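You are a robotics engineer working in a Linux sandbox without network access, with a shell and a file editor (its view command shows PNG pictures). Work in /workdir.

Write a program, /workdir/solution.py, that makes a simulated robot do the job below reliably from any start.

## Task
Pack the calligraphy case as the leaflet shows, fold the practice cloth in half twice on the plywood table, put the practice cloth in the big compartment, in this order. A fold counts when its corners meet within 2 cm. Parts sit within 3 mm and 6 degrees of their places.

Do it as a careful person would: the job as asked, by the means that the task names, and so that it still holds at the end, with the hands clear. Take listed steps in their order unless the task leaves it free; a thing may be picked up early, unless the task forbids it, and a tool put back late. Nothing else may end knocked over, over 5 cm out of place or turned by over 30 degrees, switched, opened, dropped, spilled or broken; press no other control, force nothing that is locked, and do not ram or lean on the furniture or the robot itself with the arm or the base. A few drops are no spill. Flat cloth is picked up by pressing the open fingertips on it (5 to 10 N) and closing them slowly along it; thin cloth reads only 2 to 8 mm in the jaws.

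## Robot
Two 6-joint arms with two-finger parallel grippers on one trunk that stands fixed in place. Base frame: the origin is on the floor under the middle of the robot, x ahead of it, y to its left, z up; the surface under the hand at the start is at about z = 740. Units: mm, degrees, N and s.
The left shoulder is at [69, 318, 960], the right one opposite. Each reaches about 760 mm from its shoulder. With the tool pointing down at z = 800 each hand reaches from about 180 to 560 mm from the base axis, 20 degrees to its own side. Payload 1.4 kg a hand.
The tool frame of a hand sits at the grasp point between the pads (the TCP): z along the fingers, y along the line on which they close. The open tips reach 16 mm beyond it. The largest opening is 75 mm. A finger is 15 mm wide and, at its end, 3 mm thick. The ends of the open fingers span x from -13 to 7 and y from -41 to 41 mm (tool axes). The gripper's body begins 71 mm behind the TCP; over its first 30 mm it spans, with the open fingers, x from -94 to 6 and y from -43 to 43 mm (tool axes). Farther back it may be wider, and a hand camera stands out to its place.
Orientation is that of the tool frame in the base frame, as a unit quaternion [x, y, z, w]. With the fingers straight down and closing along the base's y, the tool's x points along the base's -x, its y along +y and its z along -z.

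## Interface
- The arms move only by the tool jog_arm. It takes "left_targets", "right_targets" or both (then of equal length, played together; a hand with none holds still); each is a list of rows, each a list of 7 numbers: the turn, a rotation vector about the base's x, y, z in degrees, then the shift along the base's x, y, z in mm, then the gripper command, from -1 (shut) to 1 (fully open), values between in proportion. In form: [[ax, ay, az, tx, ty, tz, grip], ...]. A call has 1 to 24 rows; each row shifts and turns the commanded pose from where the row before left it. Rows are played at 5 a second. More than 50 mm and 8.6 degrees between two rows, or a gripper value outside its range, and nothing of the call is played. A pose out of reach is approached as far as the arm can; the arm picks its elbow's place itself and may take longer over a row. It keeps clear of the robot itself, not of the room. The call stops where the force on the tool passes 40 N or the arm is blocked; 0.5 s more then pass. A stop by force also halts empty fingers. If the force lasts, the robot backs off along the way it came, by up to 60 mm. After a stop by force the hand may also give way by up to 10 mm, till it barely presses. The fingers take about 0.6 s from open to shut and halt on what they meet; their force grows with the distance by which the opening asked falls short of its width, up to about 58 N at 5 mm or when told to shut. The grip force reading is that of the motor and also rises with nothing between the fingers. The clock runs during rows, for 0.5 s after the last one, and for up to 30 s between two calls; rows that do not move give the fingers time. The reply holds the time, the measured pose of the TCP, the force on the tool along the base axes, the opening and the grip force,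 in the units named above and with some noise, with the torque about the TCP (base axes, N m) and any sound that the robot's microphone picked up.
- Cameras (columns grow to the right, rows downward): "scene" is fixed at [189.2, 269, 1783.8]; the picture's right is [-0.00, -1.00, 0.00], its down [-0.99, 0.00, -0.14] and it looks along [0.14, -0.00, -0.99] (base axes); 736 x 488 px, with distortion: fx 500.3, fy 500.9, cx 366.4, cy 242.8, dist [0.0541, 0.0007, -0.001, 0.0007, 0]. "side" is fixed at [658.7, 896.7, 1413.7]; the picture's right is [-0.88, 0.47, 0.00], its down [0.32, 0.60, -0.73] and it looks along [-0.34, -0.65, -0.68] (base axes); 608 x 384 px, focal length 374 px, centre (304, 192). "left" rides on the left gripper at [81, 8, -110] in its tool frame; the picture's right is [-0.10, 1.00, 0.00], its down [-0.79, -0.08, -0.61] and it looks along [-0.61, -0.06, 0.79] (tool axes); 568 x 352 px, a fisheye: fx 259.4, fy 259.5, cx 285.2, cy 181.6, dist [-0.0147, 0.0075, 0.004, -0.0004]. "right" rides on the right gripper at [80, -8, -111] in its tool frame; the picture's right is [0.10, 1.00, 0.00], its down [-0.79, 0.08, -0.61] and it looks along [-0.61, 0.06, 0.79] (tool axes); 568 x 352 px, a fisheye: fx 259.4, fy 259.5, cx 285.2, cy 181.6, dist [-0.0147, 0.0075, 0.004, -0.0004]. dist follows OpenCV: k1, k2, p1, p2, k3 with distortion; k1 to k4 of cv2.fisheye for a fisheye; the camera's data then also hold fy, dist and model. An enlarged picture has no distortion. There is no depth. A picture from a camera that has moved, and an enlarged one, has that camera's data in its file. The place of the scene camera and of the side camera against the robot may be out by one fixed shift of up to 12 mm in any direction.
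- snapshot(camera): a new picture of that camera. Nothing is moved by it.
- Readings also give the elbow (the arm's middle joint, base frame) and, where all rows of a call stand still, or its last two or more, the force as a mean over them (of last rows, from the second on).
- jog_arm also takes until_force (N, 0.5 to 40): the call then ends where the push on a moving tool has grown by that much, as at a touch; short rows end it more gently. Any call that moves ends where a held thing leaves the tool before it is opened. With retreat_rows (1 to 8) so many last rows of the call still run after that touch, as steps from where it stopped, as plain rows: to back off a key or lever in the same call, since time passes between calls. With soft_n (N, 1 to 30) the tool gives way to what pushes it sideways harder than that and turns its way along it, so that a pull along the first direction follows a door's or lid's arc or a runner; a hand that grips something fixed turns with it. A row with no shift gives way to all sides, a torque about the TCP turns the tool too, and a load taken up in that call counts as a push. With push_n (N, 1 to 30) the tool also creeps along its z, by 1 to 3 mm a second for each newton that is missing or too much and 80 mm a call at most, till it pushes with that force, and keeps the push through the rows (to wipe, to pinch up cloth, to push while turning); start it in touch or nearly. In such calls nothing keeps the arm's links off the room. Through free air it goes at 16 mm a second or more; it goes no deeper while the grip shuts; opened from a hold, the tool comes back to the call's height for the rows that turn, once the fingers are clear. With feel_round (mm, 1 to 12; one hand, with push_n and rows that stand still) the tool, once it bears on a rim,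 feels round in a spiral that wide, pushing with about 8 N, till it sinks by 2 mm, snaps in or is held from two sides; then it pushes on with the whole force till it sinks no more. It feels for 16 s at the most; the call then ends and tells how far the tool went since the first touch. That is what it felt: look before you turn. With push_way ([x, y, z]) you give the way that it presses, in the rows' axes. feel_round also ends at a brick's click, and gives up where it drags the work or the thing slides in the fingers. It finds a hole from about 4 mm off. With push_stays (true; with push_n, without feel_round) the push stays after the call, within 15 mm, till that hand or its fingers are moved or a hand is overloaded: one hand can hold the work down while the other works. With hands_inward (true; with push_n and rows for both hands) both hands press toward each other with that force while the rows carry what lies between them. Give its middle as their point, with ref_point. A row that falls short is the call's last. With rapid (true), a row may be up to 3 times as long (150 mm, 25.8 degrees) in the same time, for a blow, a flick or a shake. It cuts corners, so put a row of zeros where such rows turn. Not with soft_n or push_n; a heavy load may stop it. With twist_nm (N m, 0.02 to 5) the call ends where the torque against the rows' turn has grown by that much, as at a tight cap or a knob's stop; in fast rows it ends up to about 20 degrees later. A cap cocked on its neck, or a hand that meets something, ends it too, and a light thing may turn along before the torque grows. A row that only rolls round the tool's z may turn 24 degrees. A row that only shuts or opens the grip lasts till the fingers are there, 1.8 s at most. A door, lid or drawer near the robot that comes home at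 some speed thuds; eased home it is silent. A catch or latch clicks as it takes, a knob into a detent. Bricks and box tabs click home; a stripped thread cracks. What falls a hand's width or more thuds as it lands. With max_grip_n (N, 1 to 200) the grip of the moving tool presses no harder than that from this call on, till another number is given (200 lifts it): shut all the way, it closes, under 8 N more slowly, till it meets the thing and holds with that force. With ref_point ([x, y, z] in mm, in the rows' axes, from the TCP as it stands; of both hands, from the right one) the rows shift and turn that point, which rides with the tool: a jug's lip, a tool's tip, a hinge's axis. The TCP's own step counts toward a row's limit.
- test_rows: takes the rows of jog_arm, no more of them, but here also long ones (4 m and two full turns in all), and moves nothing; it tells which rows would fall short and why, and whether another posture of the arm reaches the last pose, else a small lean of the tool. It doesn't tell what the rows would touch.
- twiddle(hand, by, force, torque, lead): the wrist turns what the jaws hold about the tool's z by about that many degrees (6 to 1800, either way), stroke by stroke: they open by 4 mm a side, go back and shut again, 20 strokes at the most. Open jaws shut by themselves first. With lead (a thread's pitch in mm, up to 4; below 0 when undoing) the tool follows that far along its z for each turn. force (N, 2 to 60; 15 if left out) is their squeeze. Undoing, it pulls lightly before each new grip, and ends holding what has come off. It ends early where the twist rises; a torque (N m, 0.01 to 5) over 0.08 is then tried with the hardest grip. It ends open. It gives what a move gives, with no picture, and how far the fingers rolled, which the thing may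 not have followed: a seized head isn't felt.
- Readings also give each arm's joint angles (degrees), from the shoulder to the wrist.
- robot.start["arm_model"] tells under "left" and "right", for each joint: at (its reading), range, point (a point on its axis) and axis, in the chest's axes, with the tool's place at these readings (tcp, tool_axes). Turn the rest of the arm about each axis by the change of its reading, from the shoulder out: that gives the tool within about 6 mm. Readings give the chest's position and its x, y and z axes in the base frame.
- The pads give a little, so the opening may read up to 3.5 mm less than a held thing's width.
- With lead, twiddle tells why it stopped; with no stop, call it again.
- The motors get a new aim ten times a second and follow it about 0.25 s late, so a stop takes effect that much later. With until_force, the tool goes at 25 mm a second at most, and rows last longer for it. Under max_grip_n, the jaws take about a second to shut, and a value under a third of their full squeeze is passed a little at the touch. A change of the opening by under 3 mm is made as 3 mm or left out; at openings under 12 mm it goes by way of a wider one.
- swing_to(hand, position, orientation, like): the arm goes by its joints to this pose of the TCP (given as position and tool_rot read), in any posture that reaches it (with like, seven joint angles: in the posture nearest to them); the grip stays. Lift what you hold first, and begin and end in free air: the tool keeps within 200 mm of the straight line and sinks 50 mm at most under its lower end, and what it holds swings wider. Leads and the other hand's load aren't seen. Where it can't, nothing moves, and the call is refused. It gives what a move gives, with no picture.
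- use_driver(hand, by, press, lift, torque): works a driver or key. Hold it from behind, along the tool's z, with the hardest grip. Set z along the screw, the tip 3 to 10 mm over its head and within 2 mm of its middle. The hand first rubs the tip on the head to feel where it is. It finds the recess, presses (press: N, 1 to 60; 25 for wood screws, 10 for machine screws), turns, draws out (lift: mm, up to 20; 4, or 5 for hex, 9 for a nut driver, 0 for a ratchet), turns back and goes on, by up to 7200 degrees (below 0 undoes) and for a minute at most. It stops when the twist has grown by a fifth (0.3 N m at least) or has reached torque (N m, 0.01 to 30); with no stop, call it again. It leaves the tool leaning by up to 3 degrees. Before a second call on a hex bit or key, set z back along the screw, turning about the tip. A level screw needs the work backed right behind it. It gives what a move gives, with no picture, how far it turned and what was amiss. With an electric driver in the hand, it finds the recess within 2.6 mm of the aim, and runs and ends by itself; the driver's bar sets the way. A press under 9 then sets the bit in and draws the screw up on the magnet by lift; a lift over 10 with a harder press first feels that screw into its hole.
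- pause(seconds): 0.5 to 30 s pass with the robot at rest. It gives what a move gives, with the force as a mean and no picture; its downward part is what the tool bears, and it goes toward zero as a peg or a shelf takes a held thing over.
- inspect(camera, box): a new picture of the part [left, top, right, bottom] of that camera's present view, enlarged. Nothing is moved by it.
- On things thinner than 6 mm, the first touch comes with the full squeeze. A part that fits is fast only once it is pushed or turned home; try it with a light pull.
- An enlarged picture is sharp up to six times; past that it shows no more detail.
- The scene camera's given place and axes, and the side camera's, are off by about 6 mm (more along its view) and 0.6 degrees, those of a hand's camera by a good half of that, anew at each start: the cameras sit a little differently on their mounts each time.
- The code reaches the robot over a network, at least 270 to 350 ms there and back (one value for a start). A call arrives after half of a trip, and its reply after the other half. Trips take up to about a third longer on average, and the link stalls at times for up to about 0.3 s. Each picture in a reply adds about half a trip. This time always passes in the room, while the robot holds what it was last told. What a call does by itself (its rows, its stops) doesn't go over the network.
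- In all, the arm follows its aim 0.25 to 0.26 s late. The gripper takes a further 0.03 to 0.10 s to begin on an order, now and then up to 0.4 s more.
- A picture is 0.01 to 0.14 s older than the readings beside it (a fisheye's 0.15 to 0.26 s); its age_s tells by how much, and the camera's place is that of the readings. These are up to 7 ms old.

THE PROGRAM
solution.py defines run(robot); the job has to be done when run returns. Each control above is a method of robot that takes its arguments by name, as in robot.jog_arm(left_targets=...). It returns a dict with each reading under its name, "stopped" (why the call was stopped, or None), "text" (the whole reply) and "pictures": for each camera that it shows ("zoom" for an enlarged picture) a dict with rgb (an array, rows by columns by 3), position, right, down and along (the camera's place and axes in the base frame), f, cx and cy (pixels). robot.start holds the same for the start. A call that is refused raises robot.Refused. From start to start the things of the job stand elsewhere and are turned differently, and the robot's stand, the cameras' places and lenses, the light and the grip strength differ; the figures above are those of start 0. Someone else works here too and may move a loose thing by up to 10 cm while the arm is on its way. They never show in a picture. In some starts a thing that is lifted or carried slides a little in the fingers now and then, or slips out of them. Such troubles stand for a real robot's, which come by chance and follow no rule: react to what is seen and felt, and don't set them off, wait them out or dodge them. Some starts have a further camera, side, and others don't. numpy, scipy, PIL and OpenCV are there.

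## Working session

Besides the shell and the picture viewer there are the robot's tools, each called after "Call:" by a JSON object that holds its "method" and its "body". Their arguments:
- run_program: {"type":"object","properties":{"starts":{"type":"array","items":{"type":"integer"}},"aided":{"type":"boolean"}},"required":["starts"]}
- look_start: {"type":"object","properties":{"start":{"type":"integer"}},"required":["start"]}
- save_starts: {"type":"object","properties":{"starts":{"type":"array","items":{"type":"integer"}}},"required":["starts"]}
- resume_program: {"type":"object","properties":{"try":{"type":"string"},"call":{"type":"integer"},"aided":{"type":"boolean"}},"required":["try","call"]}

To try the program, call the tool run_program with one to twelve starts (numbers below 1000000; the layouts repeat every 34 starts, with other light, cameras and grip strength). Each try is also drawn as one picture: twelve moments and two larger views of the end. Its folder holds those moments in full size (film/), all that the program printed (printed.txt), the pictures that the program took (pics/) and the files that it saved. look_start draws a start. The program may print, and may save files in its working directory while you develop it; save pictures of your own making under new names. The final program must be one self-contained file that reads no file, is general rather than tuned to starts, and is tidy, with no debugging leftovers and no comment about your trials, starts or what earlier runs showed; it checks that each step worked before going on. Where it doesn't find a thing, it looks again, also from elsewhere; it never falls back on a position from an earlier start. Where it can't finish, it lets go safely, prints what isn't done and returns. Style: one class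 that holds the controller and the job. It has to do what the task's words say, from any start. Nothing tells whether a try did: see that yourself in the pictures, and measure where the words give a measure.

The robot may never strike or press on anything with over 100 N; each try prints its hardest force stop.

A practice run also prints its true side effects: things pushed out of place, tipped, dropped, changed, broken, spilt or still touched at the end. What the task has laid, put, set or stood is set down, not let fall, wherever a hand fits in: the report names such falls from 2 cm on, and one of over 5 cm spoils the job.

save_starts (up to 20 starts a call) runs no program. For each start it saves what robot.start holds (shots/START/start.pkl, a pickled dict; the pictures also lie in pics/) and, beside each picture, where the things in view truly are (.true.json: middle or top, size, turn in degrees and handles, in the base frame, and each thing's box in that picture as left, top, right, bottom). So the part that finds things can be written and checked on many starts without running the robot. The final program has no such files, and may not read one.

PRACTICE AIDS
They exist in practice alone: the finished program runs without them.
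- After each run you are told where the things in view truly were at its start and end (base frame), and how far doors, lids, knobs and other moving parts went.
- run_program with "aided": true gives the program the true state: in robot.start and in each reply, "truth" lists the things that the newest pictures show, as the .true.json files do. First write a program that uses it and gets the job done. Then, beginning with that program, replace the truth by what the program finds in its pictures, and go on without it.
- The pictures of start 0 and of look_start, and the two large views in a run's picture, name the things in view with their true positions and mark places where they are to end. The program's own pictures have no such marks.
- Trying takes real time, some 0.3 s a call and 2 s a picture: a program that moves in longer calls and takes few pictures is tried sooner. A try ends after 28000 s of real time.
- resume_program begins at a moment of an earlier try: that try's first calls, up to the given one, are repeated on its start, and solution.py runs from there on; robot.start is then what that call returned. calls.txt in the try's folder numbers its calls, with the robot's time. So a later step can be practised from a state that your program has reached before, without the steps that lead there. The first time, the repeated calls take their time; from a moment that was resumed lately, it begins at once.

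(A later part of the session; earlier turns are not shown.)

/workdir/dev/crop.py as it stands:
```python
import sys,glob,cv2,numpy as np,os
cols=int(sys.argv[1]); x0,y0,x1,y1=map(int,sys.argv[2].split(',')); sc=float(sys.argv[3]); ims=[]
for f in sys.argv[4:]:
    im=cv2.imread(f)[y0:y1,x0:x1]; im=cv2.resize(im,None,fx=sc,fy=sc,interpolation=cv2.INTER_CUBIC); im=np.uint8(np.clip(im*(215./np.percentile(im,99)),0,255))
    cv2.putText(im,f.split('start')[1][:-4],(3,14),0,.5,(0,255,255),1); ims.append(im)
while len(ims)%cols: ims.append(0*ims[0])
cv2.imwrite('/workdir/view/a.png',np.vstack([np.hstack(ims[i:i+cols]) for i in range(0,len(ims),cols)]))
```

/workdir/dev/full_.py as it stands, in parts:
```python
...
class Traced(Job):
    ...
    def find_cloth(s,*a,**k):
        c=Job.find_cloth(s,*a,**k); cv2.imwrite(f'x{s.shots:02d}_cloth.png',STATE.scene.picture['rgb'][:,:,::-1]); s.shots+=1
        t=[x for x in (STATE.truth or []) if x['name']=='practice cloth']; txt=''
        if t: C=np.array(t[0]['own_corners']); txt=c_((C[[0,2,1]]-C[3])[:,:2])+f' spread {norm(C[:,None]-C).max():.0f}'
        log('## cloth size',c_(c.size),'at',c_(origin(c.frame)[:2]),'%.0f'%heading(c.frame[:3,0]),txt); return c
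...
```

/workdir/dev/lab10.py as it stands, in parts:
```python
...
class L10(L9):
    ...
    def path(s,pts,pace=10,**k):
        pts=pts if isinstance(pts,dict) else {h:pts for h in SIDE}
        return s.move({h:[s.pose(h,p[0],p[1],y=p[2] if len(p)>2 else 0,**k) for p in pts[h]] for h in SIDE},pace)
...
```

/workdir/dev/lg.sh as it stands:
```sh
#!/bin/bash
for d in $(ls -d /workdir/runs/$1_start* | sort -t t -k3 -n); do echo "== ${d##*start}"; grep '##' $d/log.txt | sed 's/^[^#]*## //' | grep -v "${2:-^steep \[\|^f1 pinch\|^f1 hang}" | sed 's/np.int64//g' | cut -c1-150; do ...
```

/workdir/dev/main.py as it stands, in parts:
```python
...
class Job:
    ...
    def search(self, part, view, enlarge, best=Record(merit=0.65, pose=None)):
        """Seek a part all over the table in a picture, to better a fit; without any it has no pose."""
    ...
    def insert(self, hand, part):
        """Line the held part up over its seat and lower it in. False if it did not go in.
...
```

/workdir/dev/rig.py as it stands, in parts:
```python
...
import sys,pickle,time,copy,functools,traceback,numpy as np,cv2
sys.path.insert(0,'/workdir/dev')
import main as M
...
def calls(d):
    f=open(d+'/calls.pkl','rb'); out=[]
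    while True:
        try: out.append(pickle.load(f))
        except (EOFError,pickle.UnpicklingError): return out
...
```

Call:
{"method": "run_program", "body": {"starts": [17,51,31,43,77,105,41,42,85,81,130,266], "aided": true}}

```text
start 17: the program ran to its end; ended at 310 s after 142 calls; force stops 0; side effects: none; picture: runs/052_start17/film.png
truly, at the start (base frame, mm): beige writing brush middle [363.0, 478.0, 764.0], turned -90.0 degrees; brass paperweight middle [217.0, 557.0, 756.0], turned 1.0 degrees; brown writing brush middle [363.0, 438.0, 764.0], turned -90.0 degrees; brass paperweight middle [444.0, 543.0, 758.0], turned -52.0 degrees; ink stone middle [251.0, 355.0, 760.0], turned -90.0 degrees; black ink bottle middle [436.0, 393.0, 782.0], turned -90.0 degrees; stone seal middle [583.0, 363.0, 750.0], turned -168.0 degrees; seal paste pot middle [505.0, 297.0, 758.0], turned 97.0 degrees; ink stone cover middle [358.0, 355.0, 757.0], turned -90.0 degrees; paste pot cover middle [498.0, 417.0, 763.0], turned -90.0 degrees; practice cloth middle [364.0, 119.0, 741.0], its own corners [[190.0, 264.0, 741.0], [187.0, -10.0, 741.0], [530.0, -18.0, 741.0], [533.0, 255.0, 741.0]], 100% lying open; plywood table top [548.0, 105.0, 740.0], turned 90.0 degrees; big compartment top [348.0, -145.0, 744.0], turned -90.0 degrees; calligraphy parts board middle [363.0, 425.0, 750.0], turned -90.0 degrees; calligraphy case middle [348.0, -240.0, 753.0], turned -90.0 degrees; calligraphy leaflet middle [648.0, 43.0, 873.0], turned -94.0 degrees
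truly, at the end (base frame, mm): beige writing brush middle [363.0, 478.0, 764.0], turned -90.0 degrees; brass paperweight middle [217.0, 557.0, 756.0], turned 1.0 degrees; brown writing brush middle [363.0, 438.0, 764.0], turned -90.0 degrees; brass paperweight middle [444.0, 543.0, 758.0], turned -52.0 degrees; ink stone middle [251.0, 355.0, 760.0], turned -90.0 degrees; black ink bottle middle [436.0, 393.0, 782.0], turned -90.0 degrees; stone seal middle [583.0, 363.0, 750.0], turned -168.0 degrees; seal paste pot middle [505.0, 297.0, 758.0], turned 97.0 degrees; ink stone cover middle [358.0, 355.0, 757.0], turned -90.0 degrees; paste pot cover middle [498.0, 417.0, 763.0], turned -90.0 degrees; practice cloth middle [351.0, -149.0, 749.0], its own corners [[254.0, -99.0, 746.0], [271.0, -87.0, 745.0], [269.0, -85.0, 747.0], [278.0, -82.0, 749.0]], 28% lying open; plywood table top [548.0, 105.0, 740.0], turned 90.0 degrees; big compartment top [348.0, -145.0, 744.0], turned -90.0 degrees; blue letter tile middle [388.0, -589.0, 780.0], turned -90.0 degrees; letter rail middle [321.0, -652.0, 759.0], turned -90.0 degrees; orange letter tile middle [388.0, -631.0, 780.0], turned -90.0 degrees

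start 51: the program ran to its end; ended at 262 s after 121 calls; force stops 0; side effects: none; picture: runs/052_start51/film.png
truly, at the start (base frame, mm): beige writing brush middle [363.0, 478.0, 764.0], turned -90.0 degrees; brass paperweight middle [217.0, 557.0, 756.0], turned 1.0 degrees; brown writing brush middle [363.0, 438.0, 764.0], turned -90.0 degrees; brass paperweight middle [444.0, 543.0, 758.0], turned -52.0 degrees; ink stone middle [251.0, 355.0, 760.0], turned -90.0 degrees; black ink bottle middle [436.0, 393.0, 782.0], turned -90.0 degrees; stone seal middle [583.0, 363.0, 750.0], turned -168.0 degrees; seal paste pot middle [505.0, 297.0, 758.0], turned 97.0 degrees; ink stone cover middle [358.0, 355.0, 757.0], turned -90.0 degrees; paste pot cover middle [498.0, 417.0, 763.0], turned -90.0 degrees; practice cloth middle [364.0, 119.0, 741.0], its own corners [[190.0, 264.0, 741.0], [187.0, -10.0, 741.0], [530.0, -18.0, 741.0], [533.0, 255.0, 741.0]], 100% lying open; plywood table top [548.0, 105.0, 740.0], turned 90.0 degrees; big compartment top [348.0, -145.0, 744.0], turned -90.0 degrees; calligraphy parts board middle [363.0, 425.0, 750.0], turned -90.0 degrees; calligraphy case middle [348.0, -240.0, 753.0], turned -90.0 degrees; calligraphy leaflet middle [648.0, 43.0, 873.0], turned -94.0 degrees
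truly, at the end (base frame, mm): beige writing brush middle [363.0, 478.0, 764.0], turned -90.0 degrees; brass paperweight middle [217.0, 557.0, 756.0], turned 1.0 degrees; brown writing brush middle [363.0, 438.0, 764.0], turned -90.0 degrees; brass paperweight middle [444.0, 543.0, 758.0], turned -52.0 degrees; ink stone middle [251.0, 355.0, 760.0], turned -90.0 degrees; black ink bottle middle [436.0, 393.0, 782.0], turned -90.0 degrees; stone seal middle [583.0, 363.0, 750.0], turned -168.0 degrees; seal paste pot middle [505.0, 297.0, 758.0], turned 97.0 degrees; ink stone cover middle [358.0, 355.0, 757.0], turned -90.0 degrees; paste pot cover middle [498.0, 417.0, 763.0], turned -90.0 degrees; practice cloth middle [344.0, -149.0, 750.0], its own corners [[243.0, -110.0, 749.0], [272.0, -77.0, 745.0], [269.0, -73.0, 747.0], [273.0, -80.0, 748.0]], 29% lying open; plywood table top [548.0, 105.0, 740.0], turned 90.0 degrees; big compartment top [348.0, -145.0, 744.0], turned -90.0 degrees; blue letter tile middle [388.0, -589.0, 780.0], turned -90.0 degrees; letter rail middle [321.0, -652.0, 759.0], turned -90.0 degrees; orange letter tile middle [388.0, -631.0, 780.0], turned -90.0 degrees

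start 31: the program ran to its end; ended at 268 s after 131 calls; force stops 0; side effects: none; picture: runs/052_start31/film.png
truly, at the start (base frame, mm): beige writing brush middle [463.0, 578.0, 764.0], turned -90.0 degrees; brass paperweight middle [453.0, 642.0, 758.0], turned 39.0 degrees; brown writing brush middle [463.0, 538.0, 764.0], turned -90.0 degrees; brass paperweight middle [345.0, 668.0, 749.0], turned 84.0 degrees; ink stone middle [289.0, 487.0, 758.0], turned 0.0 degrees; black ink bottle middle [551.0, 694.0, 756.0], turned -2.0 degrees; stone seal middle [495.0, 407.0, 777.0], turned 136.0 degrees; seal paste pot middle [633.0, 602.0, 759.0], turned -9.0 degrees; ink stone cover middle [618.0, 428.0, 757.0], turned 1.0 degrees; paste pot cover middle [598.0, 517.0, 763.0], turned -90.0 degrees; practice cloth middle [464.0, 219.0, 741.0], its own corners [[290.0, 363.0, 741.0], [288.0, 91.0, 741.0], [630.0, 83.0, 741.0], [630.0, 354.0, 749.0]], 100% lying open; plywood table top [648.0, 205.0, 740.0], turned 90.0 degrees; big compartment top [448.0, -45.0, 744.0], turned -90.0 degrees; calligraphy case middle [448.0, -140.0, 753.0], turned -90.0 degrees; calligraphy parts board middle [463.0, 525.0, 750.0], turned -90.0 degrees
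truly, at the end (base frame, mm): beige writing brush middle [463.0, 578.0, 764.0], turned -90.0 degrees; brass paperweight middle [453.0, 642.0, 758.0], turned 39.0 degrees; brown writing brush middle [463.0, 538.0, 764.0], turned -90.0 degrees; brass paperweight middle [345.0, 668.0, 749.0], turned 84.0 degrees; ink stone middle [289.0, 487.0, 758.0], turned 0.0 degrees; black ink bottle middle [551.0, 694.0, 756.0], turned -2.0 degrees; stone seal middle [495.0, 407.0, 777.0], turned 136.0 degrees; seal paste pot middle [633.0, 602.0, 759.0], turned -9.0 degrees; ink stone cover middle [618.0, 428.0, 757.0], turned 1.0 degrees; paste pot cover middle [598.0, 517.0, 763.0], turned -90.0 degrees; practice cloth middle [443.0, -47.0, 750.0], its own corners [[353.0, 18.0, 748.0], [358.0, 13.0, 745.0], [361.0, 15.0, 746.0], [365.0, -8.0, 748.0]], 27% lying open; plywood table top [648.0, 205.0, 740.0], turned 90.0 degrees; big compartment top [448.0, -45.0, 744.0], turned -90.0 degrees; letter rail middle [421.0, -552.0, 759.0], turned -90.0 degrees; orange letter tile middle [488.0, -531.0, 780.0], turned -90.0 degrees; blue letter tile middle [488.0, -489.0, 780.0], turned -90.0 degrees

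start 43: the program ran to its end; ended at 246 s after 122 calls; force stops 0; side effects: none; picture: runs/052_start43/film.png
truly, at the start (base frame, mm): beige writing brush middle [363.0, 428.0, 764.0], turned -90.0 degrees; brass paperweight middle [225.0, 402.0, 758.0], turned -7.0 degrees; brown writing brush middle [363.0, 388.0, 764.0], turned -90.0 degrees; brass paperweight middle [457.0, 497.0, 758.0], turned -165.0 degrees; ink stone middle [220.0, 279.0, 760.0], turned 148.0 degrees; black ink bottle middle [436.0, 343.0, 782.0], turned -90.0 degrees; stone seal middle [519.0, 240.0, 768.0], turned -171.0 degrees; seal paste pot middle [539.0, 435.0, 757.0], turned -144.0 degrees; ink stone cover middle [358.0, 305.0, 757.0], turned -90.0 degrees; paste pot cover middle [339.0, 525.0, 754.0], turned 172.0 degrees; practice cloth middle [364.0, 70.0, 741.0], its own corners [[190.0, 214.0, 741.0], [187.0, -60.0, 741.0], [530.0, -68.0, 741.0], [533.0, 205.0, 741.0]], 100% lying open; plywood table top [548.0, 55.0, 740.0], turned 90.0 degrees; big compartment top [348.0, -195.0, 744.0], turned -90.0 degrees; calligraphy parts board middle [363.0, 375.0, 750.0], turned -90.0 degrees; calligraphy case middle [348.0, -290.0, 753.0], turned -90.0 degrees; calligraphy leaflet middle [658.0, 52.0, 873.0], turned -88.0 degrees
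truly, at the end (base frame, mm): beige writing brush middle [363.0, 428.0, 764.0], turned -90.0 degrees; brass paperweight middle [225.0, 402.0, 758.0], turned -7.0 degrees; brown writing brush middle [363.0, 388.0, 764.0], turned -90.0 degrees; brass paperweight middle [457.0, 497.0, 758.0], turned -165.0 degrees; ink stone middle [220.0, 279.0, 760.0], turned 148.0 degrees; black ink bottle middle [436.0, 343.0, 782.0], turned -90.0 degrees; stone seal middle [519.0, 240.0, 768.0], turned -171.0 degrees; seal paste pot middle [539.0, 435.0, 757.0], turned -144.0 degrees; ink stone cover middle [358.0, 305.0, 757.0], turned -90.0 degrees; paste pot cover middle [339.0, 525.0, 754.0], turned 172.0 degrees; practice cloth middle [342.0, -195.0, 749.0], its own corners [[252.0, -134.0, 749.0], [259.0, -136.0, 745.0], [257.0, -135.0, 747.0], [267.0, -126.0, 748.0]], 28% lying open; plywood table top [548.0, 55.0, 740.0], turned 90.0 degrees; big compartment top [348.0, -195.0, 744.0], turned -90.0 degrees; blue letter tile middle [388.0, -639.0, 780.0], turned -90.0 degrees; orange letter tile middle [388.0, -681.0, 780.0], turned -90.0 degrees; letter rail middle [321.0, -702.0, 759.0], turned -90.0 degrees

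start 77: the program ran to its end; ended at 331 s after 153 calls; force stops 0; side effects: none; picture: runs/052_start77/film.png
truly, at the start (base frame, mm): beige writing brush middle [363.0, 428.0, 764.0], turned -90.0 degrees; brass paperweight middle [225.0, 402.0, 758.0], turned -7.0 degrees; brown writing brush middle [363.0, 388.0, 764.0], turned -90.0 degrees; brass paperweight middle [457.0, 497.0, 758.0], turned -165.0 degrees; ink stone middle [220.0, 279.0, 760.0], turned 148.0 degrees; black ink bottle middle [436.0, 343.0, 782.0], turned -90.0 degrees; stone seal middle [519.0, 240.0, 768.0], turned -171.0 degrees; seal paste pot middle [539.0, 435.0, 757.0], turned -144.0 degrees; ink stone cover middle [358.0, 305.0, 757.0], turned -90.0 degrees; paste pot cover middle [339.0, 525.0, 754.0], turned 172.0 degrees; practice cloth middle [364.0, 69.0, 741.0], its own corners [[190.0, 214.0, 741.0], [187.0, -60.0, 741.0], [530.0, -68.0, 741.0], [533.0, 205.0, 741.0]], 100% lying open; plywood table top [548.0, 55.0, 740.0], turned 90.0 degrees; big compartment top [348.0, -195.0, 744.0], turned -90.0 degrees; calligraphy parts board middle [363.0, 375.0, 750.0], turned -90.0 degrees; calligraphy leaflet middle [658.0, 52.0, 873.0], turned -88.0 degrees; calligraphy case middle [348.0, -290.0, 753.0], turned -90.0 degrees
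truly, at the end (base frame, mm): beige writing brush middle [363.0, 428.0, 764.0], turned -90.0 degrees; brass paperweight middle [225.0, 402.0, 758.0], turned -7.0 degrees; brown writing brush middle [363.0, 388.0, 764.0], turned -90.0 degrees; brass paperweight middle [457.0, 497.0, 758.0], turned -165.0 degrees; ink stone middle [220.0, 279.0, 760.0], turned 148.0 degrees; black ink bottle middle [436.0, 343.0, 782.0], turned -90.0 degrees; stone seal middle [519.0, 240.0, 768.0], turned -171.0 degrees; seal paste pot middle [539.0, 435.0, 757.0], turned -144.0 degrees; ink stone cover middle [358.0, 305.0, 757.0], turned -90.0 degrees; paste pot cover middle [339.0, 525.0, 754.0], turned 172.0 degrees; practice cloth middle [347.0, -199.0, 749.0], its own corners [[255.0, -141.0, 749.0], [261.0, -143.0, 745.0], [259.0, -142.0, 747.0], [269.0, -136.0, 748.0]], 27% lying open; plywood table top [548.0, 55.0, 740.0], turned 90.0 degrees; big compartment top [348.0, -195.0, 744.0], turned -90.0 degrees; blue letter tile middle [388.0, -639.0, 780.0], turned -90.0 degrees; letter rail middle [321.0, -702.0, 759.0], turned -90.0 degrees; orange letter tile middle [388.0, -681.0, 780.0], turned -90.0 degrees

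start 105: the program ran to its end; ended at 275 s after 135 calls; force stops 0; side effects: none; picture: runs/052_start105/film.png
truly, at the start (base frame, mm): beige writing brush middle [413.0, 528.0, 764.0], turned -90.0 degrees; brass paperweight middle [498.0, 610.0, 749.0], turned -85.0 degrees; brown writing brush middle [413.0, 488.0, 764.0], turned -90.0 degrees; brass paperweight middle [529.0, 567.0, 758.0], turned -81.0 degrees; ink stone middle [238.0, 375.0, 758.0], turned -5.0 degrees; black ink bottle middle [486.0, 443.0, 782.0], turned -90.0 degrees; stone seal middle [558.0, 520.0, 777.0], turned 13.0 degrees; seal paste pot middle [512.0, 383.0, 760.0], turned 121.0 degrees; ink stone cover middle [408.0, 405.0, 757.0], turned -90.0 degrees; paste pot cover middle [548.0, 467.0, 763.0], turned -90.0 degrees; practice cloth middle [414.0, 169.0, 741.0], its own corners [[240.0, 314.0, 741.0], [237.0, 40.0, 741.0], [580.0, 32.0, 741.0], [583.0, 305.0, 741.0]], 100% lying open; plywood table top [598.0, 155.0, 740.0], turned 90.0 degrees; big compartment top [398.0, -95.0, 744.0], turned -90.0 degrees; calligraphy parts board middle [413.0, 475.0, 750.0], turned -90.0 degrees; calligraphy case middle [398.0, -190.0, 753.0], turned -90.0 degrees
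truly, at the end (base frame, mm): beige writing brush middle [413.0, 528.0, 764.0], turned -90.0 degrees; brass paperweight middle [498.0, 610.0, 749.0], turned -85.0 degrees; brown writing brush middle [413.0, 488.0, 764.0], turned -90.0 degrees; brass paperweight middle [529.0, 567.0, 758.0], turned -81.0 degrees; ink stone middle [238.0, 375.0, 758.0], turned -5.0 degrees; black ink bottle middle [486.0, 443.0, 782.0], turned -90.0 degrees; stone seal middle [558.0, 520.0, 777.0], turned 13.0 degrees; seal paste pot middle [512.0, 383.0, 760.0], turned 121.0 degrees; ink stone cover middle [408.0, 405.0, 757.0], turned -90.0 degrees; paste pot cover middle [548.0, 467.0, 763.0], turned -90.0 degrees; practice cloth middle [392.0, -101.0, 752.0], its own corners [[311.0, -19.0, 745.0], [297.0, -73.0, 745.0], [295.0, -56.0, 745.0], [327.0, -103.0, 748.0]], 28% lying open; plywood table top [598.0, 155.0, 740.0], turned 90.0 degrees; big compartment top [398.0, -95.0, 744.0], turned -90.0 degrees; letter rail middle [371.0, -602.0, 759.0], turned -90.0 degrees; blue letter tile middle [438.0, -539.0, 780.0], turned -90.0 degrees; orange letter tile middle [438.0, -581.0, 780.0], turned -90.0 degrees

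start 41: the program ran to its end; ended at 253 s after 123 calls; force stops 0; side effects: none; picture: runs/052_start41/film.png
truly, at the start (base frame, mm): beige writing brush middle [363.0, 628.0, 764.0], turned -90.0 degrees; brass paperweight middle [305.0, 709.0, 755.0], turned -52.0 degrees; brown writing brush middle [363.0, 588.0, 764.0], turned -90.0 degrees; brass paperweight middle [456.0, 691.0, 758.0], turned 75.0 degrees; ink stone middle [218.0, 499.0, 760.0], turned -15.0 degrees; black ink bottle middle [436.0, 543.0, 782.0], turned -90.0 degrees; stone seal middle [288.0, 439.0, 768.0], turned -169.0 degrees; seal paste pot middle [496.0, 491.0, 760.0], turned -90.0 degrees; ink stone cover middle [358.0, 505.0, 757.0], turned -90.0 degrees; paste pot cover middle [498.0, 567.0, 763.0], turned -90.0 degrees; practice cloth middle [365.0, 269.0, 741.0], its own corners [[190.0, 412.0, 741.0], [190.0, 139.0, 741.0], [531.0, 132.0, 744.0], [533.0, 405.0, 741.0]], 100% lying open; plywood table top [548.0, 255.0, 740.0], turned 90.0 degrees; big compartment top [348.0, 5.0, 744.0], turned -90.0 degrees; calligraphy case middle [348.0, -90.0, 753.0], turned -90.0 degrees; calligraphy parts board middle [363.0, 575.0, 750.0], turned -90.0 degrees; calligraphy leaflet middle [622.0, 135.0, 873.0], turned -100.0 degrees
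truly, at the end (base frame, mm): beige writing brush middle [363.0, 628.0, 764.0], turned -90.0 degrees; brass paperweight middle [305.0, 709.0, 755.0], turned -52.0 degrees; brown writing brush middle [363.0, 588.0, 764.0], turned -90.0 degrees; brass paperweight middle [456.0, 691.0, 758.0], turned 75.0 degrees; ink stone middle [218.0, 499.0, 760.0], turned -15.0 degrees; black ink bottle middle [436.0, 543.0, 782.0], turned -90.0 degrees; stone seal middle [288.0, 439.0, 768.0], turned -171.0 degrees; seal paste pot middle [496.0, 491.0, 760.0], turned -90.0 degrees; ink stone cover middle [358.0, 505.0, 757.0], turned -90.0 degrees; paste pot cover middle [498.0, 567.0, 763.0], turned -90.0 degrees; practice cloth middle [352.0, 9.0, 750.0], its own corners [[268.0, 78.0, 749.0], [271.0, 71.0, 745.0], [270.0, 73.0, 747.0], [282.0, 79.0, 748.0]], 26% lying open; plywood table top [548.0, 255.0, 740.0], turned 90.0 degrees; big compartment top [348.0, 5.0, 744.0], turned -90.0 degrees; letter rail middle [321.0, -502.0, 759.0], turned -90.0 degrees; red letter tile middle [388.0, -523.0, 780.0], turned -90.0 degrees; orange letter tile middle [388.0, -481.0, 780.0], turned -90.0 degrees

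start 42: the program ran to its end; ended at 277 s after 137 calls; force stops 0; side effects: none; picture: runs/052_start42/film.png
truly, at the start (base frame, mm): beige writing brush middle [416.0, 511.0, 764.0], turned -91.0 degrees; brass paperweight middle [309.0, 628.0, 749.0], turned -150.0 degrees; brown writing brush middle [415.0, 471.0, 764.0], turned -91.0 degrees; brass paperweight middle [468.0, 607.0, 748.0], turned 84.0 degrees; ink stone middle [241.0, 368.0, 758.0], turned 178.0 degrees; black ink bottle middle [488.0, 426.0, 782.0], turned -90.0 degrees; stone seal middle [301.0, 382.0, 777.0], turned 105.0 degrees; seal paste pot middle [561.0, 360.0, 760.0], turned -113.0 degrees; ink stone cover middle [410.0, 388.0, 757.0], turned -90.0 degrees; paste pot cover middle [257.0, 462.0, 763.0], turned -46.0 degrees; practice cloth middle [414.0, 169.0, 741.0], its own corners [[240.0, 314.0, 741.0], [237.0, 40.0, 741.0], [580.0, 32.0, 741.0], [583.0, 305.0, 741.0]], 100% lying open; plywood table top [598.0, 155.0, 740.0], turned 90.0 degrees; big compartment top [398.0, -95.0, 744.0], turned -90.0 degrees; calligraphy parts board middle [415.0, 458.0, 750.0], turned -90.0 degrees; calligraphy case middle [398.0, -190.0, 753.0], turned -90.0 degrees
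truly, at the end (base frame, mm): beige writing brush middle [416.0, 511.0, 764.0], turned -91.0 degrees; brass paperweight middle [309.0, 628.0, 749.0], turned -150.0 degrees; brown writing brush middle [415.0, 471.0, 764.0], turned -91.0 degrees; brass paperweight middle [468.0, 607.0, 748.0], turned 84.0 degrees; ink stone middle [241.0, 368.0, 758.0], turned 178.0 degrees; black ink bottle middle [488.0, 426.0, 782.0], turned -91.0 degrees; stone seal middle [298.0, 385.0, 777.0], turned 102.0 degrees; seal paste pot middle [561.0, 360.0, 760.0], turned -114.0 degrees; ink stone cover middle [410.0, 389.0, 757.0], turned -91.0 degrees; paste pot cover middle [257.0, 462.0, 763.0], turned -46.0 degrees; practice cloth middle [395.0, -92.0, 749.0], its own corners [[303.0, -33.0, 749.0], [314.0, -32.0, 745.0], [312.0, -31.0, 747.0], [317.0, -29.0, 748.0]], 27% lying open; plywood table top [598.0, 155.0, 740.0], turned 90.0 degrees; big compartment top [398.0, -95.0, 744.0], turned -90.0 degrees; letter rail middle [371.0, -602.0, 759.0], turned -90.0 degrees; blue letter tile middle [438.0, -539.0, 780.0], turned -90.0 degrees; orange letter tile middle [438.0, -581.0, 780.0], turned -90.0 degrees

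start 85: the program ran to its end; ended at 248 s after 121 calls; force stops 0; side effects: none; picture: runs/052_start85/film.png
truly, at the start (base frame, mm): beige writing brush middle [363.0, 478.0, 764.0], turned -90.0 degrees; brass paperweight middle [217.0, 557.0, 756.0], turned 1.0 degrees; brown writing brush middle [363.0, 438.0, 764.0], turned -90.0 degrees; brass paperweight middle [444.0, 543.0, 758.0], turned -52.0 degrees; ink stone middle [251.0, 355.0, 760.0], turned -90.0 degrees; black ink bottle middle [436.0, 393.0, 782.0], turned -90.0 degrees; stone seal middle [583.0, 363.0, 750.0], turned -168.0 degrees; seal paste pot middle [505.0, 297.0, 758.0], turned 97.0 degrees; ink stone cover middle [358.0, 355.0, 757.0], turned -90.0 degrees; paste pot cover middle [498.0, 417.0, 763.0], turned -90.0 degrees; practice cloth middle [364.0, 119.0, 741.0], its own corners [[190.0, 264.0, 741.0], [187.0, -10.0, 741.0], [530.0, -18.0, 741.0], [533.0, 255.0, 741.0]], 100% lying open; plywood table top [548.0, 105.0, 740.0], turned 90.0 degrees; big compartment top [348.0, -145.0, 744.0], turned -90.0 degrees; calligraphy parts board middle [363.0, 425.0, 750.0], turned -90.0 degrees; calligraphy case middle [348.0, -240.0, 753.0], turned -90.0 degrees; calligraphy leaflet middle [648.0, 43.0, 873.0], turned -94.0 degrees
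truly, at the end (base frame, mm): beige writing brush middle [363.0, 478.0, 764.0], turned -90.0 degrees; brass paperweight middle [217.0, 557.0, 756.0], turned 1.0 degrees; brown writing brush middle [363.0, 438.0, 764.0], turned -90.0 degrees; brass paperweight middle [444.0, 543.0, 758.0], turned -52.0 degrees; ink stone middle [251.0, 355.0, 760.0], turned -90.0 degrees; black ink bottle middle [436.0, 393.0, 782.0], turned -90.0 degrees; stone seal middle [583.0, 363.0, 750.0], turned -168.0 degrees; seal paste pot middle [505.0, 297.0, 758.0], turned 97.0 degrees; ink stone cover middle [358.0, 355.0, 757.0], turned -90.0 degrees; paste pot cover middle [498.0, 417.0, 763.0], turned -90.0 degrees; practice cloth middle [342.0, -142.0, 749.0], its own corners [[253.0, -80.0, 749.0], [258.0, -83.0, 745.0], [258.0, -82.0, 747.0], [270.0, -72.0, 748.0]], 27% lying open; plywood table top [548.0, 105.0, 740.0], turned 90.0 degrees; big compartment top [348.0, -145.0, 744.0], turned -90.0 degrees; blue letter tile middle [388.0, -589.0, 780.0], turned -90.0 degrees; letter rail middle [321.0, -652.0, 759.0], turned -90.0 degrees; orange letter tile middle [388.0, -631.0, 780.0], turned -90.0 degrees

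start 81: the program ran to its end; ended at 262 s after 124 calls; force stops 0; side effects: none; picture: runs/052_start81/film.png
truly, at the start (base frame, mm): beige writing brush middle [411.0, 567.0, 764.0], turned -91.0 degrees; brass paperweight middle [252.0, 634.0, 758.0], turned -110.0 degrees; brown writing brush middle [411.0, 527.0, 764.0], turned -91.0 degrees; brass paperweight middle [453.0, 649.0, 756.0], turned -2.0 degrees; ink stone middle [297.0, 446.0, 760.0], turned -91.0 degrees; black ink bottle middle [522.0, 686.0, 756.0], turned 1.0 degrees; stone seal middle [288.0, 383.0, 768.0], turned 176.0 degrees; seal paste pot middle [564.0, 438.0, 760.0], turned -158.0 degrees; ink stone cover middle [404.0, 445.0, 757.0], turned -91.0 degrees; paste pot cover middle [545.0, 504.0, 763.0], turned -91.0 degrees; practice cloth middle [414.0, 219.0, 741.0], its own corners [[240.0, 364.0, 741.0], [237.0, 90.0, 741.0], [580.0, 82.0, 741.0], [583.0, 355.0, 741.0]], 100% lying open; plywood table top [598.0, 205.0, 740.0], turned 90.0 degrees; big compartment top [398.0, -45.0, 744.0], turned -90.0 degrees; calligraphy case middle [398.0, -140.0, 753.0], turned -90.0 degrees; calligraphy parts board middle [410.0, 515.0, 750.0], turned -91.0 degrees
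truly, at the end (base frame, mm): beige writing brush middle [411.0, 567.0, 764.0], turned -91.0 degrees; brass paperweight middle [252.0, 634.0, 758.0], turned -110.0 degrees; brown writing brush middle [411.0, 527.0, 764.0], turned -91.0 degrees; brass paperweight middle [453.0, 649.0, 756.0], turned -2.0 degrees; ink stone middle [297.0, 446.0, 760.0], turned -91.0 degrees; black ink bottle middle [522.0, 686.0, 756.0], turned 1.0 degrees; stone seal middle [288.0, 383.0, 768.0], turned 176.0 degrees; seal paste pot middle [564.0, 438.0, 760.0], turned -158.0 degrees; ink stone cover middle [404.0, 445.0, 757.0], turned -91.0 degrees; paste pot cover middle [545.0, 504.0, 763.0], turned -91.0 degrees; practice cloth middle [398.0, -50.0, 751.0], its own corners [[321.0, 25.0, 747.0], [311.0, 5.0, 745.0], [307.0, 10.0, 747.0], [329.0, -65.0, 748.0]], 26% lying open; plywood table top [598.0, 205.0, 740.0], turned 90.0 degrees; big compartment top [398.0, -45.0, 744.0], turned -90.0 degrees; letter rail middle [371.0, -552.0, 759.0], turned -90.0 degrees; orange letter tile middle [438.0, -531.0, 780.0], turned -90.0 degrees; blue letter tile middle [438.0, -489.0, 780.0], turned -90.0 degrees

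start 130: the program ran to its end; ended at 244 s after 125 calls; force stops 0; side effects: none; picture: runs/052_start130/film.png
truly, at the start (base frame, mm): beige writing brush middle [363.0, 478.0, 764.0], turned -90.0 degrees; brass paperweight middle [225.0, 569.0, 754.0], turned 58.0 degrees; brown writing brush middle [363.0, 438.0, 764.0], turned -90.0 degrees; brass paperweight middle [401.0, 564.0, 755.0], turned -30.0 degrees; ink stone middle [218.0, 324.0, 760.0], turned -111.0 degrees; black ink bottle middle [332.0, 604.0, 756.0], turned 176.0 degrees; stone seal middle [352.0, 288.0, 768.0], turned 156.0 degrees; seal paste pot middle [455.0, 315.0, 760.0], turned 109.0 degrees; ink stone cover middle [535.0, 493.0, 756.0], turned -102.0 degrees; paste pot cover middle [498.0, 417.0, 763.0], turned -90.0 degrees; practice cloth middle [364.0, 119.0, 741.0], its own corners [[190.0, 264.0, 741.0], [187.0, -10.0, 741.0], [530.0, -18.0, 741.0], [533.0, 255.0, 741.0]], 100% lying open; plywood table top [548.0, 105.0, 740.0], turned 90.0 degrees; big compartment top [348.0, -145.0, 744.0], turned -90.0 degrees; calligraphy parts board middle [363.0, 425.0, 750.0], turned -90.0 degrees; calligraphy case middle [348.0, -240.0, 753.0], turned -90.0 degrees; calligraphy leaflet middle [658.0, -14.0, 873.0], turned -86.0 degrees
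truly, at the end (base frame, mm): beige writing brush middle [363.0, 478.0, 764.0], turned -90.0 degrees; brass paperweight middle [225.0, 569.0, 754.0], turned 58.0 degrees; brown writing brush middle [363.0, 438.0, 764.0], turned -90.0 degrees; brass paperweight middle [401.0, 564.0, 755.0], turned -30.0 degrees; ink stone middle [218.0, 324.0, 760.0], turned -111.0 degrees; black ink bottle middle [332.0, 604.0, 756.0], turned 176.0 degrees; stone seal middle [352.0, 288.0, 768.0], turned 156.0 degrees; seal paste pot middle [455.0, 315.0, 760.0], turned 109.0 degrees; ink stone cover middle [535.0, 493.0, 756.0], turned -102.0 degrees; paste pot cover middle [498.0, 417.0, 763.0], turned -90.0 degrees; practice cloth middle [347.0, -149.0, 749.0], its own corners [[240.0, -114.0, 745.0], [270.0, -80.0, 745.0], [268.0, -82.0, 746.0], [280.0, -77.0, 748.0]], 29% lying open; plywood table top [548.0, 105.0, 740.0], turned 90.0 degrees; big compartment top [348.0, -145.0, 744.0], turned -90.0 degrees; blue letter tile middle [388.0, -589.0, 780.0], turned -90.0 degrees; letter rail middle [321.0, -652.0, 759.0], turned -90.0 degrees; orange letter tile middle [388.0, -631.0, 780.0], turned -90.0 degrees

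start 266: the program ran to its end; ended at 249 s after 121 calls; force stops 0; side effects: none; picture: runs/052_start266/film.png
truly, at the start (base frame, mm): beige writing brush middle [363.0, 478.0, 764.0], turned -90.0 degrees; brass paperweight middle [225.0, 569.0, 754.0], turned 58.0 degrees; brown writing brush middle [363.0, 438.0, 764.0], turned -90.0 degrees; brass paperweight middle [401.0, 564.0, 755.0], turned -30.0 degrees; ink stone middle [218.0, 324.0, 760.0], turned -111.0 degrees; black ink bottle middle [332.0, 604.0, 756.0], turned 176.0 degrees; stone seal middle [352.0, 288.0, 768.0], turned 156.0 degrees; seal paste pot middle [455.0, 315.0, 760.0], turned 109.0 degrees; ink stone cover middle [535.0, 493.0, 756.0], turned -102.0 degrees; paste pot cover middle [498.0, 417.0, 763.0], turned -90.0 degrees; practice cloth middle [364.0, 119.0, 741.0], its own corners [[190.0, 264.0, 741.0], [187.0, -10.0, 741.0], [530.0, -18.0, 741.0], [533.0, 255.0, 741.0]], 100% lying open; plywood table top [548.0, 105.0, 740.0], turned 90.0 degrees; big compartment top [348.0, -145.0, 744.0], turned -90.0 degrees; calligraphy parts board middle [363.0, 425.0, 750.0], turned -90.0 degrees; calligraphy case middle [348.0, -240.0, 753.0], turned -90.0 degrees; calligraphy leaflet middle [658.0, -14.0, 873.0], turned -86.0 degrees
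truly, at the end (base frame, mm): beige writing brush middle [363.0, 478.0, 764.0], turned -90.0 degrees; brass paperweight middle [225.0, 569.0, 754.0], turned 58.0 degrees; brown writing brush middle [363.0, 438.0, 764.0], turned -90.0 degrees; brass paperweight middle [401.0, 564.0, 755.0], turned -30.0 degrees; ink stone middle [218.0, 324.0, 760.0], turned -111.0 degrees; black ink bottle middle [332.0, 604.0, 756.0], turned 176.0 degrees; stone seal middle [309.0, 271.0, 750.0], turned 77.0 degrees; seal paste pot middle [455.0, 315.0, 760.0], turned 109.0 degrees; ink stone cover middle [535.0, 493.0, 756.0], turned -102.0 degrees; paste pot cover middle [498.0, 417.0, 763.0], turned -90.0 degrees; practice cloth middle [344.0, -146.0, 749.0], its own corners [[242.0, -103.0, 745.0], [269.0, -77.0, 745.0], [265.0, -78.0, 746.0], [276.0, -77.0, 748.0]], 29% lying open; plywood table top [548.0, 105.0, 740.0], turned 90.0 degrees; big compartment top [348.0, -145.0, 744.0], turned -90.0 degrees; blue letter tile middle [388.0, -589.0, 780.0], turned -90.0 degrees; letter rail middle [321.0, -652.0, 759.0], turned -90.0 degrees; orange letter tile middle [388.0, -631.0, 780.0], turned -90.0 degrees
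```

```bash
cd /workdir; dev/lg.sh 052 '^cloth' | cut -c1-130 | paste -sd' ' | sed 's/== /\n/g'; python dev/crop.py 6 0,0,736,488 0.33 runs/052_start{17,51,31,105,81,130}/x*f1.png runs/052_start{17,51,31,105,81,130}/x*f2.png runs/052_start{17,51,31,105,81,130}/x*in.png runs/052_start{43,77,41,42,85,266}/x*f1.png runs/052_start{43,77,41,42,85,266}/x*f2.png
```

```text
17 P 2 x-2.0g0 e20.5 x-1.0g0 e21.0 | x-1.0g22 x1.5g21 True f1 [4,2] [-2,2] f2 [[13,0],[9,4],[7,7]] spread 13 c2 [157,-132] moved [-12,-8] c3 [136,-143] [181,137] sc 8.1 sc 6.2 sc 3.2 in [[24,17],[9,3],[7,5]] spread 30 [184,140] 
31 P 3 x2.0g0 e20.0 x1.5g0 eNone | x-1.5g22 x3.5g23 True f1 [11,3] [3,2] f2 [[8,-41],[6,-26],[9,-24]] spread 42 c2 [153,-130] moved [-4,-2] c3 [143,-106] [175,138] sc 4.0 in [[12,-26],[4,-23],[7,-21]] spread 29 [178,136] 
41 P 2 x0.5g0 e18.5 x0.0g0 e20.0 | x-1.5g23 x1.5g21 True f1 [3,4] [0,3] f2 [[14,-1],[12,7],[12,11]] spread 17 c2 [152,-130] moved [-7,-5] c3 [133,-143] [176,135] sc 2.7 in [[14,1],[12,6],[11,8]] spread 14 [173,143] 
42 P 4 x3.0g0 e21.0 x5.0g0 e18.5 | x-1.0g22 x3.0g21 True f1 [2,5] [-2,5] f2 [[13,-2],[3,2],[2,6]] spread 14 c2 [150,-140] moved [-13,-8] c3 [134,-151] [182,135] sc 2.7 in [[14,4],[5,2],[3,3]] spread 15 [179,141] 
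43 P 2 x-0.5g0 e21.5 x1.5g0 e19.5 | x-1.5g22 x1.5g21 True f1 [9,0] [-3,0] f2 [[9,-3],[11,10],[9,11]] spread 15 c2 [158,-130] moved [-9,-5] c3 [138,-145] [177,136] sc 3.4 in [[15,8],[10,9],[8,10]] spread 17 [178,141] 
51 P 2 x-0.5g0 e20.0 x-1.0g0 e22.0 | x-1.0g23 x2.0g22 True f1 [7,2] [-3,2] f2 [[11,-2],[9,2],[6,4]] spread 12 c2 [157,-127] moved [-12,-10] c3 [136,-139] [181,136] sc 3.4 in [[30,30],[4,-7],[1,-3]] spread 45 [191,153] 
77 P 2 x1.0g0 e20.5 x-0.5g0 e21.5 | x-0.5g22 x1.5g21 True f1 [1,5] [-2,4] f2 [[11,0],[9,8],[7,12]] spread 14 c2 [152,-137] moved [-9,-6] c3 [134,-151] [176,146] sc 10.4 sc 10.4 sc 8.6 sc 3.2 in [[14,5],[10,6],[8,7]] spread 15 [175,140] 
81 P 2 x0.5g0 e19.5 x-0.5g0 e20.0 | x1.5g26 x2.5g22 True f1 [8,7] [-3,6] f2 [[6,-99],[20,-71],[17,-65]] spread 99 c2 [158,-127] moved [-2,-1] c3 [136,-57] [175,147] sc 3.2 in [[8,-90],[22,-75],[18,-70]] spread 90 [178,141] 
85 P 2 x-2.5g0 e21.0 x-1.5g0 e21.5 | x-2.0g23 x1.5g22 True f1 [3,4] [0,3] f2 [[13,0],[13,12],[12,15]] spread 19 c2 [159,-127] moved [-11,-8] c3 [135,-147] [177,135] sc 3.5 in [[17,8],[12,10],[12,11]] spread 19 [178,144] 
105 P 4 x1.5g0 e20.5 x5.0g0 e18.5 | x0.0g25 x2.5g23 True f1 [14,7] [-2,6] f2 [[6,-94],[29,-51],[27,-45]] spread 94 c2 [163,-125] moved [-1,-1] c3 [132,-75] [186,152] sc 3.1 in [[17,-84],[32,-47],[30,-30]] spread 86 [191,155] 
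130 P 2 x0.0g0 e20.0 x0.5g0 eNone | x-0.5g23 x1.5g21 True f1 [11,-1] [0,-1] f2 [[16,-2],[14,7],[13,6]] spread 16 c2 [155,-137] moved [-4,-2] c3 [137,-146] [176,134] sc 2.9 in [[40,37],[12,5],[10,3]] spread 55 [196,154] 
266 P 2 x0.0g0 e20.5 x0.5g0 eNone | x-1.5g23 x2.0g22 True f1 [9,0] [-2,1] f2 [[15,-3],[8,0],[6,1]] spread 15 c2 [156,-140] moved [-6,-4] c3 [142,-144] [178,134] sc 3.0 in [[34,26],[11,1],[7,0]] spread 43 [190,145]
```

View /workdir/view/a.png

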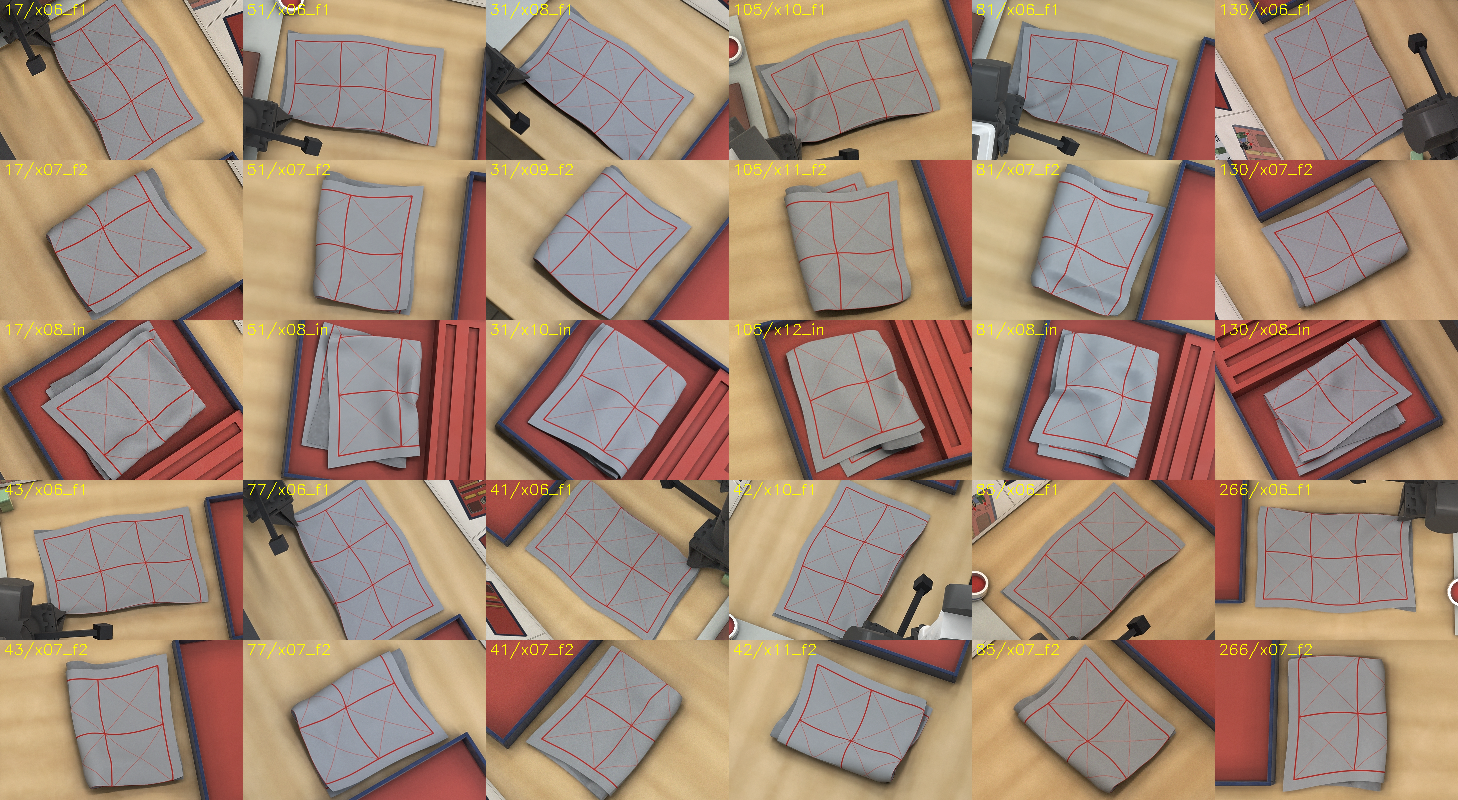

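```bash
cd /workdir; cat > dev/t123.py <<'E'
import sys; sys.path.insert(0,'/workdir/dev')
from rig import *
import glob,re
for s in sys.argv[2:]:
    d=f'runs/{sys.argv[1]}_start{s}'; n0=int(re.search(r'ck_(\d+)_stow',glob.glob(d+'/ck_*_stow.pkl')[0]).group(1)); out=[]; last=None; n=-1
    for name,kw,r in calls(d):
        if isinstance(r,str): continue
        n+=1
        t=[x for x in (r.get('truth') or []) if x['name']=='practice cloth']
        if n>=n0 and t:
            C=np.array(t[0]['own_corners']); v=C[0,:2]-C[3,:2]; w=C[2,:2]-C[3,:2]
            k=np.r_[v,w].astype(int)
            if last is None or np.abs(k-last).max()>2: out.append(f'{n}{name[:3]}{k.tolist()}g{r.get("right_finger_gap",0):.0f}'.replace(' ','')); last=k
    print(s,*out)
E
python dev/t123.py 052 17 51 130 266 43 77 42
```

```text
17 90sna[13,0,9,4]g0 98jog[5,12,0,10]g20 99jog[-8,10,-9,5]g20 100jog[-14,-1,-10,-4]g20 109jog[-18,-9,-10,-5]g8 120jog[-20,-14,-9,-5]g6 131jog[-23,-17,-9,-5]g3 132jog[-24,-20,-9,-5]g3 133jog[-22,-13,-10,-4]g3 134jog[-24,-16,-10,-4]g3
51 90sna[11,-2,9,2]g0 98jog[6,9,3,8]g20 99jog[-5,11,-6,7]g20 100jog[-11,2,-9,-1]g20 110jog[-23,-25,-8,2]g3 111jog[-21,-30,-7,2]g3 113jog[-31,-30,-4,7]g3
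130 94sna[16,-2,14,7]g0 102jog[8,13,1,15]g20 103jog[-7,14,-12,10]g20 104jog[-16,2,-15,-5]g20 114jog[-35,-24,-14,-6]g3 115jog[-36,-38,-13,-8]g3 116jog[-32,-35,-12,-4]g3 117jog[-42,-36,-12,-4]g3
266 91sna[15,-3,8,0]g0 99jog[9,12,4,7]g20 100jog[-6,15,-4,8]g20 101jog[-15,3,-8,1]g20 110jog[-26,-17,-8,0]g3 111jog[-26,-23,-8,-1]g3 112jog[-31,-28,-11,-1]g3 113jog[-35,-27,-11,-1]g3
43 92sna[9,-3,11,10]g0 100jog[4,12,-4,15]g20 101jog[-8,9,-15,5]g20 102jog[-12,-2,-12,-10]g20 113jog[-15,-3,-11,-7]g3 114jog[-16,-8,-11,-10]g4
77 90sna[11,0,9,8]g0 98jog[3,12,-2,11]g20 99jog[-10,9,-11,4]g20 100jog[-12,-3,-9,-7]g20
42 108sna[13,-2,3,2]g0 115jog[7,11,0,4]g20 116jog[-6,11,-4,2]g20 117jog[-13,2,-4,-1]g20 126jog[-13,-2,-4,-2]g3 128jog[-13,-5,-5,-2]g3
```

```bash
cd /workdir; cp dev/main.py dev/main052.py; grep -n "def hand_points" -B2 -A32 src/*.py | cut -d- -f3- | cut -c1-140; for s in 17 51 130 266 31 81 105 77; do echo $s $(ls runs/052_start$s | grep ck_) $(grep '## cloth\|## sc' runs/052_start$s/log.txt | head -1 | cut -c1-20); done; sed -n 92,114p runs/052_start51/calls.txt | cut -c1-100
```

```text
src/30_things.py:47:def hand_points(gap, opening=0.0):
    """Points on the hand in tool axes, as it opens from a gap, and how far each stays off things."""
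    points = []
    for z in (16, 10, 2, -9, -21, -33, -45, -58):
        x0, x1, y0, y1 = (np.interp(-z, -np.array(FINGER)[:, 0], c) for c in np.array(FINGER).T[1:])
        points += [(x, side * (gap / 2 + y), z) for side in (1, -1)
                   for y in np.linspace(y0 + 1, y1 + opening / 2, 2 + (opening > 14))
                   for x in np.linspace(x0, x1, 2 + int((x1 - x0) / 16))]
    for axes in ((np.linspace(-94, 10, 5), np.linspace(-62, 62, 6), (-64, -120)),
                 ((69, 93), (-20, 0, 20), (-96, -122)), ((-80, -10), (-40, 40), (-190,))):
        points += list(zip(*grid(*axes)))
    points = np.array(points, float)
    return points, np.interp(-points[:, 2], (-16, 60), (0.3, 7))


def grasps(tips, width, spins=(0, 180), angles=np.arange(-30, 53, 7.5), frame=np.eye(4), cost=0.0):
    """Tool poses in a part's axes that close on it with the fingertips at one of the given points.

    The tool is spun about the frame's z from closing along its y, then tilted about the line on
    which it closes. From above, the tips' lower corner is at the point. With a wider range of
    angles the tips go a little beyond it.
    """
    tip, spin, angle = grid(np.arange(len(tips)), spins, angles)
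    T = frame @ hand_pose(np.zeros(3), spin, angle)
    if np.ptp(angles) < 90:
        T = lift(5.6 * np.abs(T[:, 2, 0])) @ T @ lift(-16)
    else:
        T = T @ lift(-12)
    return [Record(pose=shift(tips[k]) @ pose, width=width, span=width, cost=cost + 2 * k)
            for k, pose in zip(tip, T)]


def askew(part, grasp):
17 ck_75_flip.pkl ck_90_stow.pkl [109 221] ## sc 8.
51 ck_75_flip.pkl ck_90_stow.pkl [110 235] ## sc 3.
130 ck_79_flip.pkl ck_94_stow.pkl [114 218] ## sc 2.
266 ck_76_flip.pkl ck_91_stow.pkl [110 223] ## sc 3.
31 ck_100_stow.pkl ck_85_flip.pkl [120 236] ## sc 4.
81 ck_79_flip.pkl ck_94_stow.pkl [113 234] ## sc 3.
105 ck_105_stow.pkl ck_90_flip.pkl [124 248] ## sc 3.
77 ck_75_flip.pkl ck_90_stow.pkl [109 224] ## sc 10
92 182.6 s jog_arm
93 186.1 s jog_arm
94 186.6 s snapshot
95 187.2 s snapshot
96 189.8 s jog_arm
97 191.7 s jog_arm
98 196.0 s jog_arm
99 200.1 s jog_arm
100 204.2 s jog_arm
101 206.5 s jog_arm
102 210.7 s jog_arm
103 211.0 s snapshot
104 211.9 s inspect
105 217.5 s jog_arm
106 217.9 s snapshot
107 218.5 s snapshot
108 221.5 s jog_arm
109 224.1 s jog_arm
110 235.0 s jog_arm
111 240.0 s jog_arm
112 244.6 s jog_arm
113 249.3 s jog_arm
114 250.6 s jog_arm
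```

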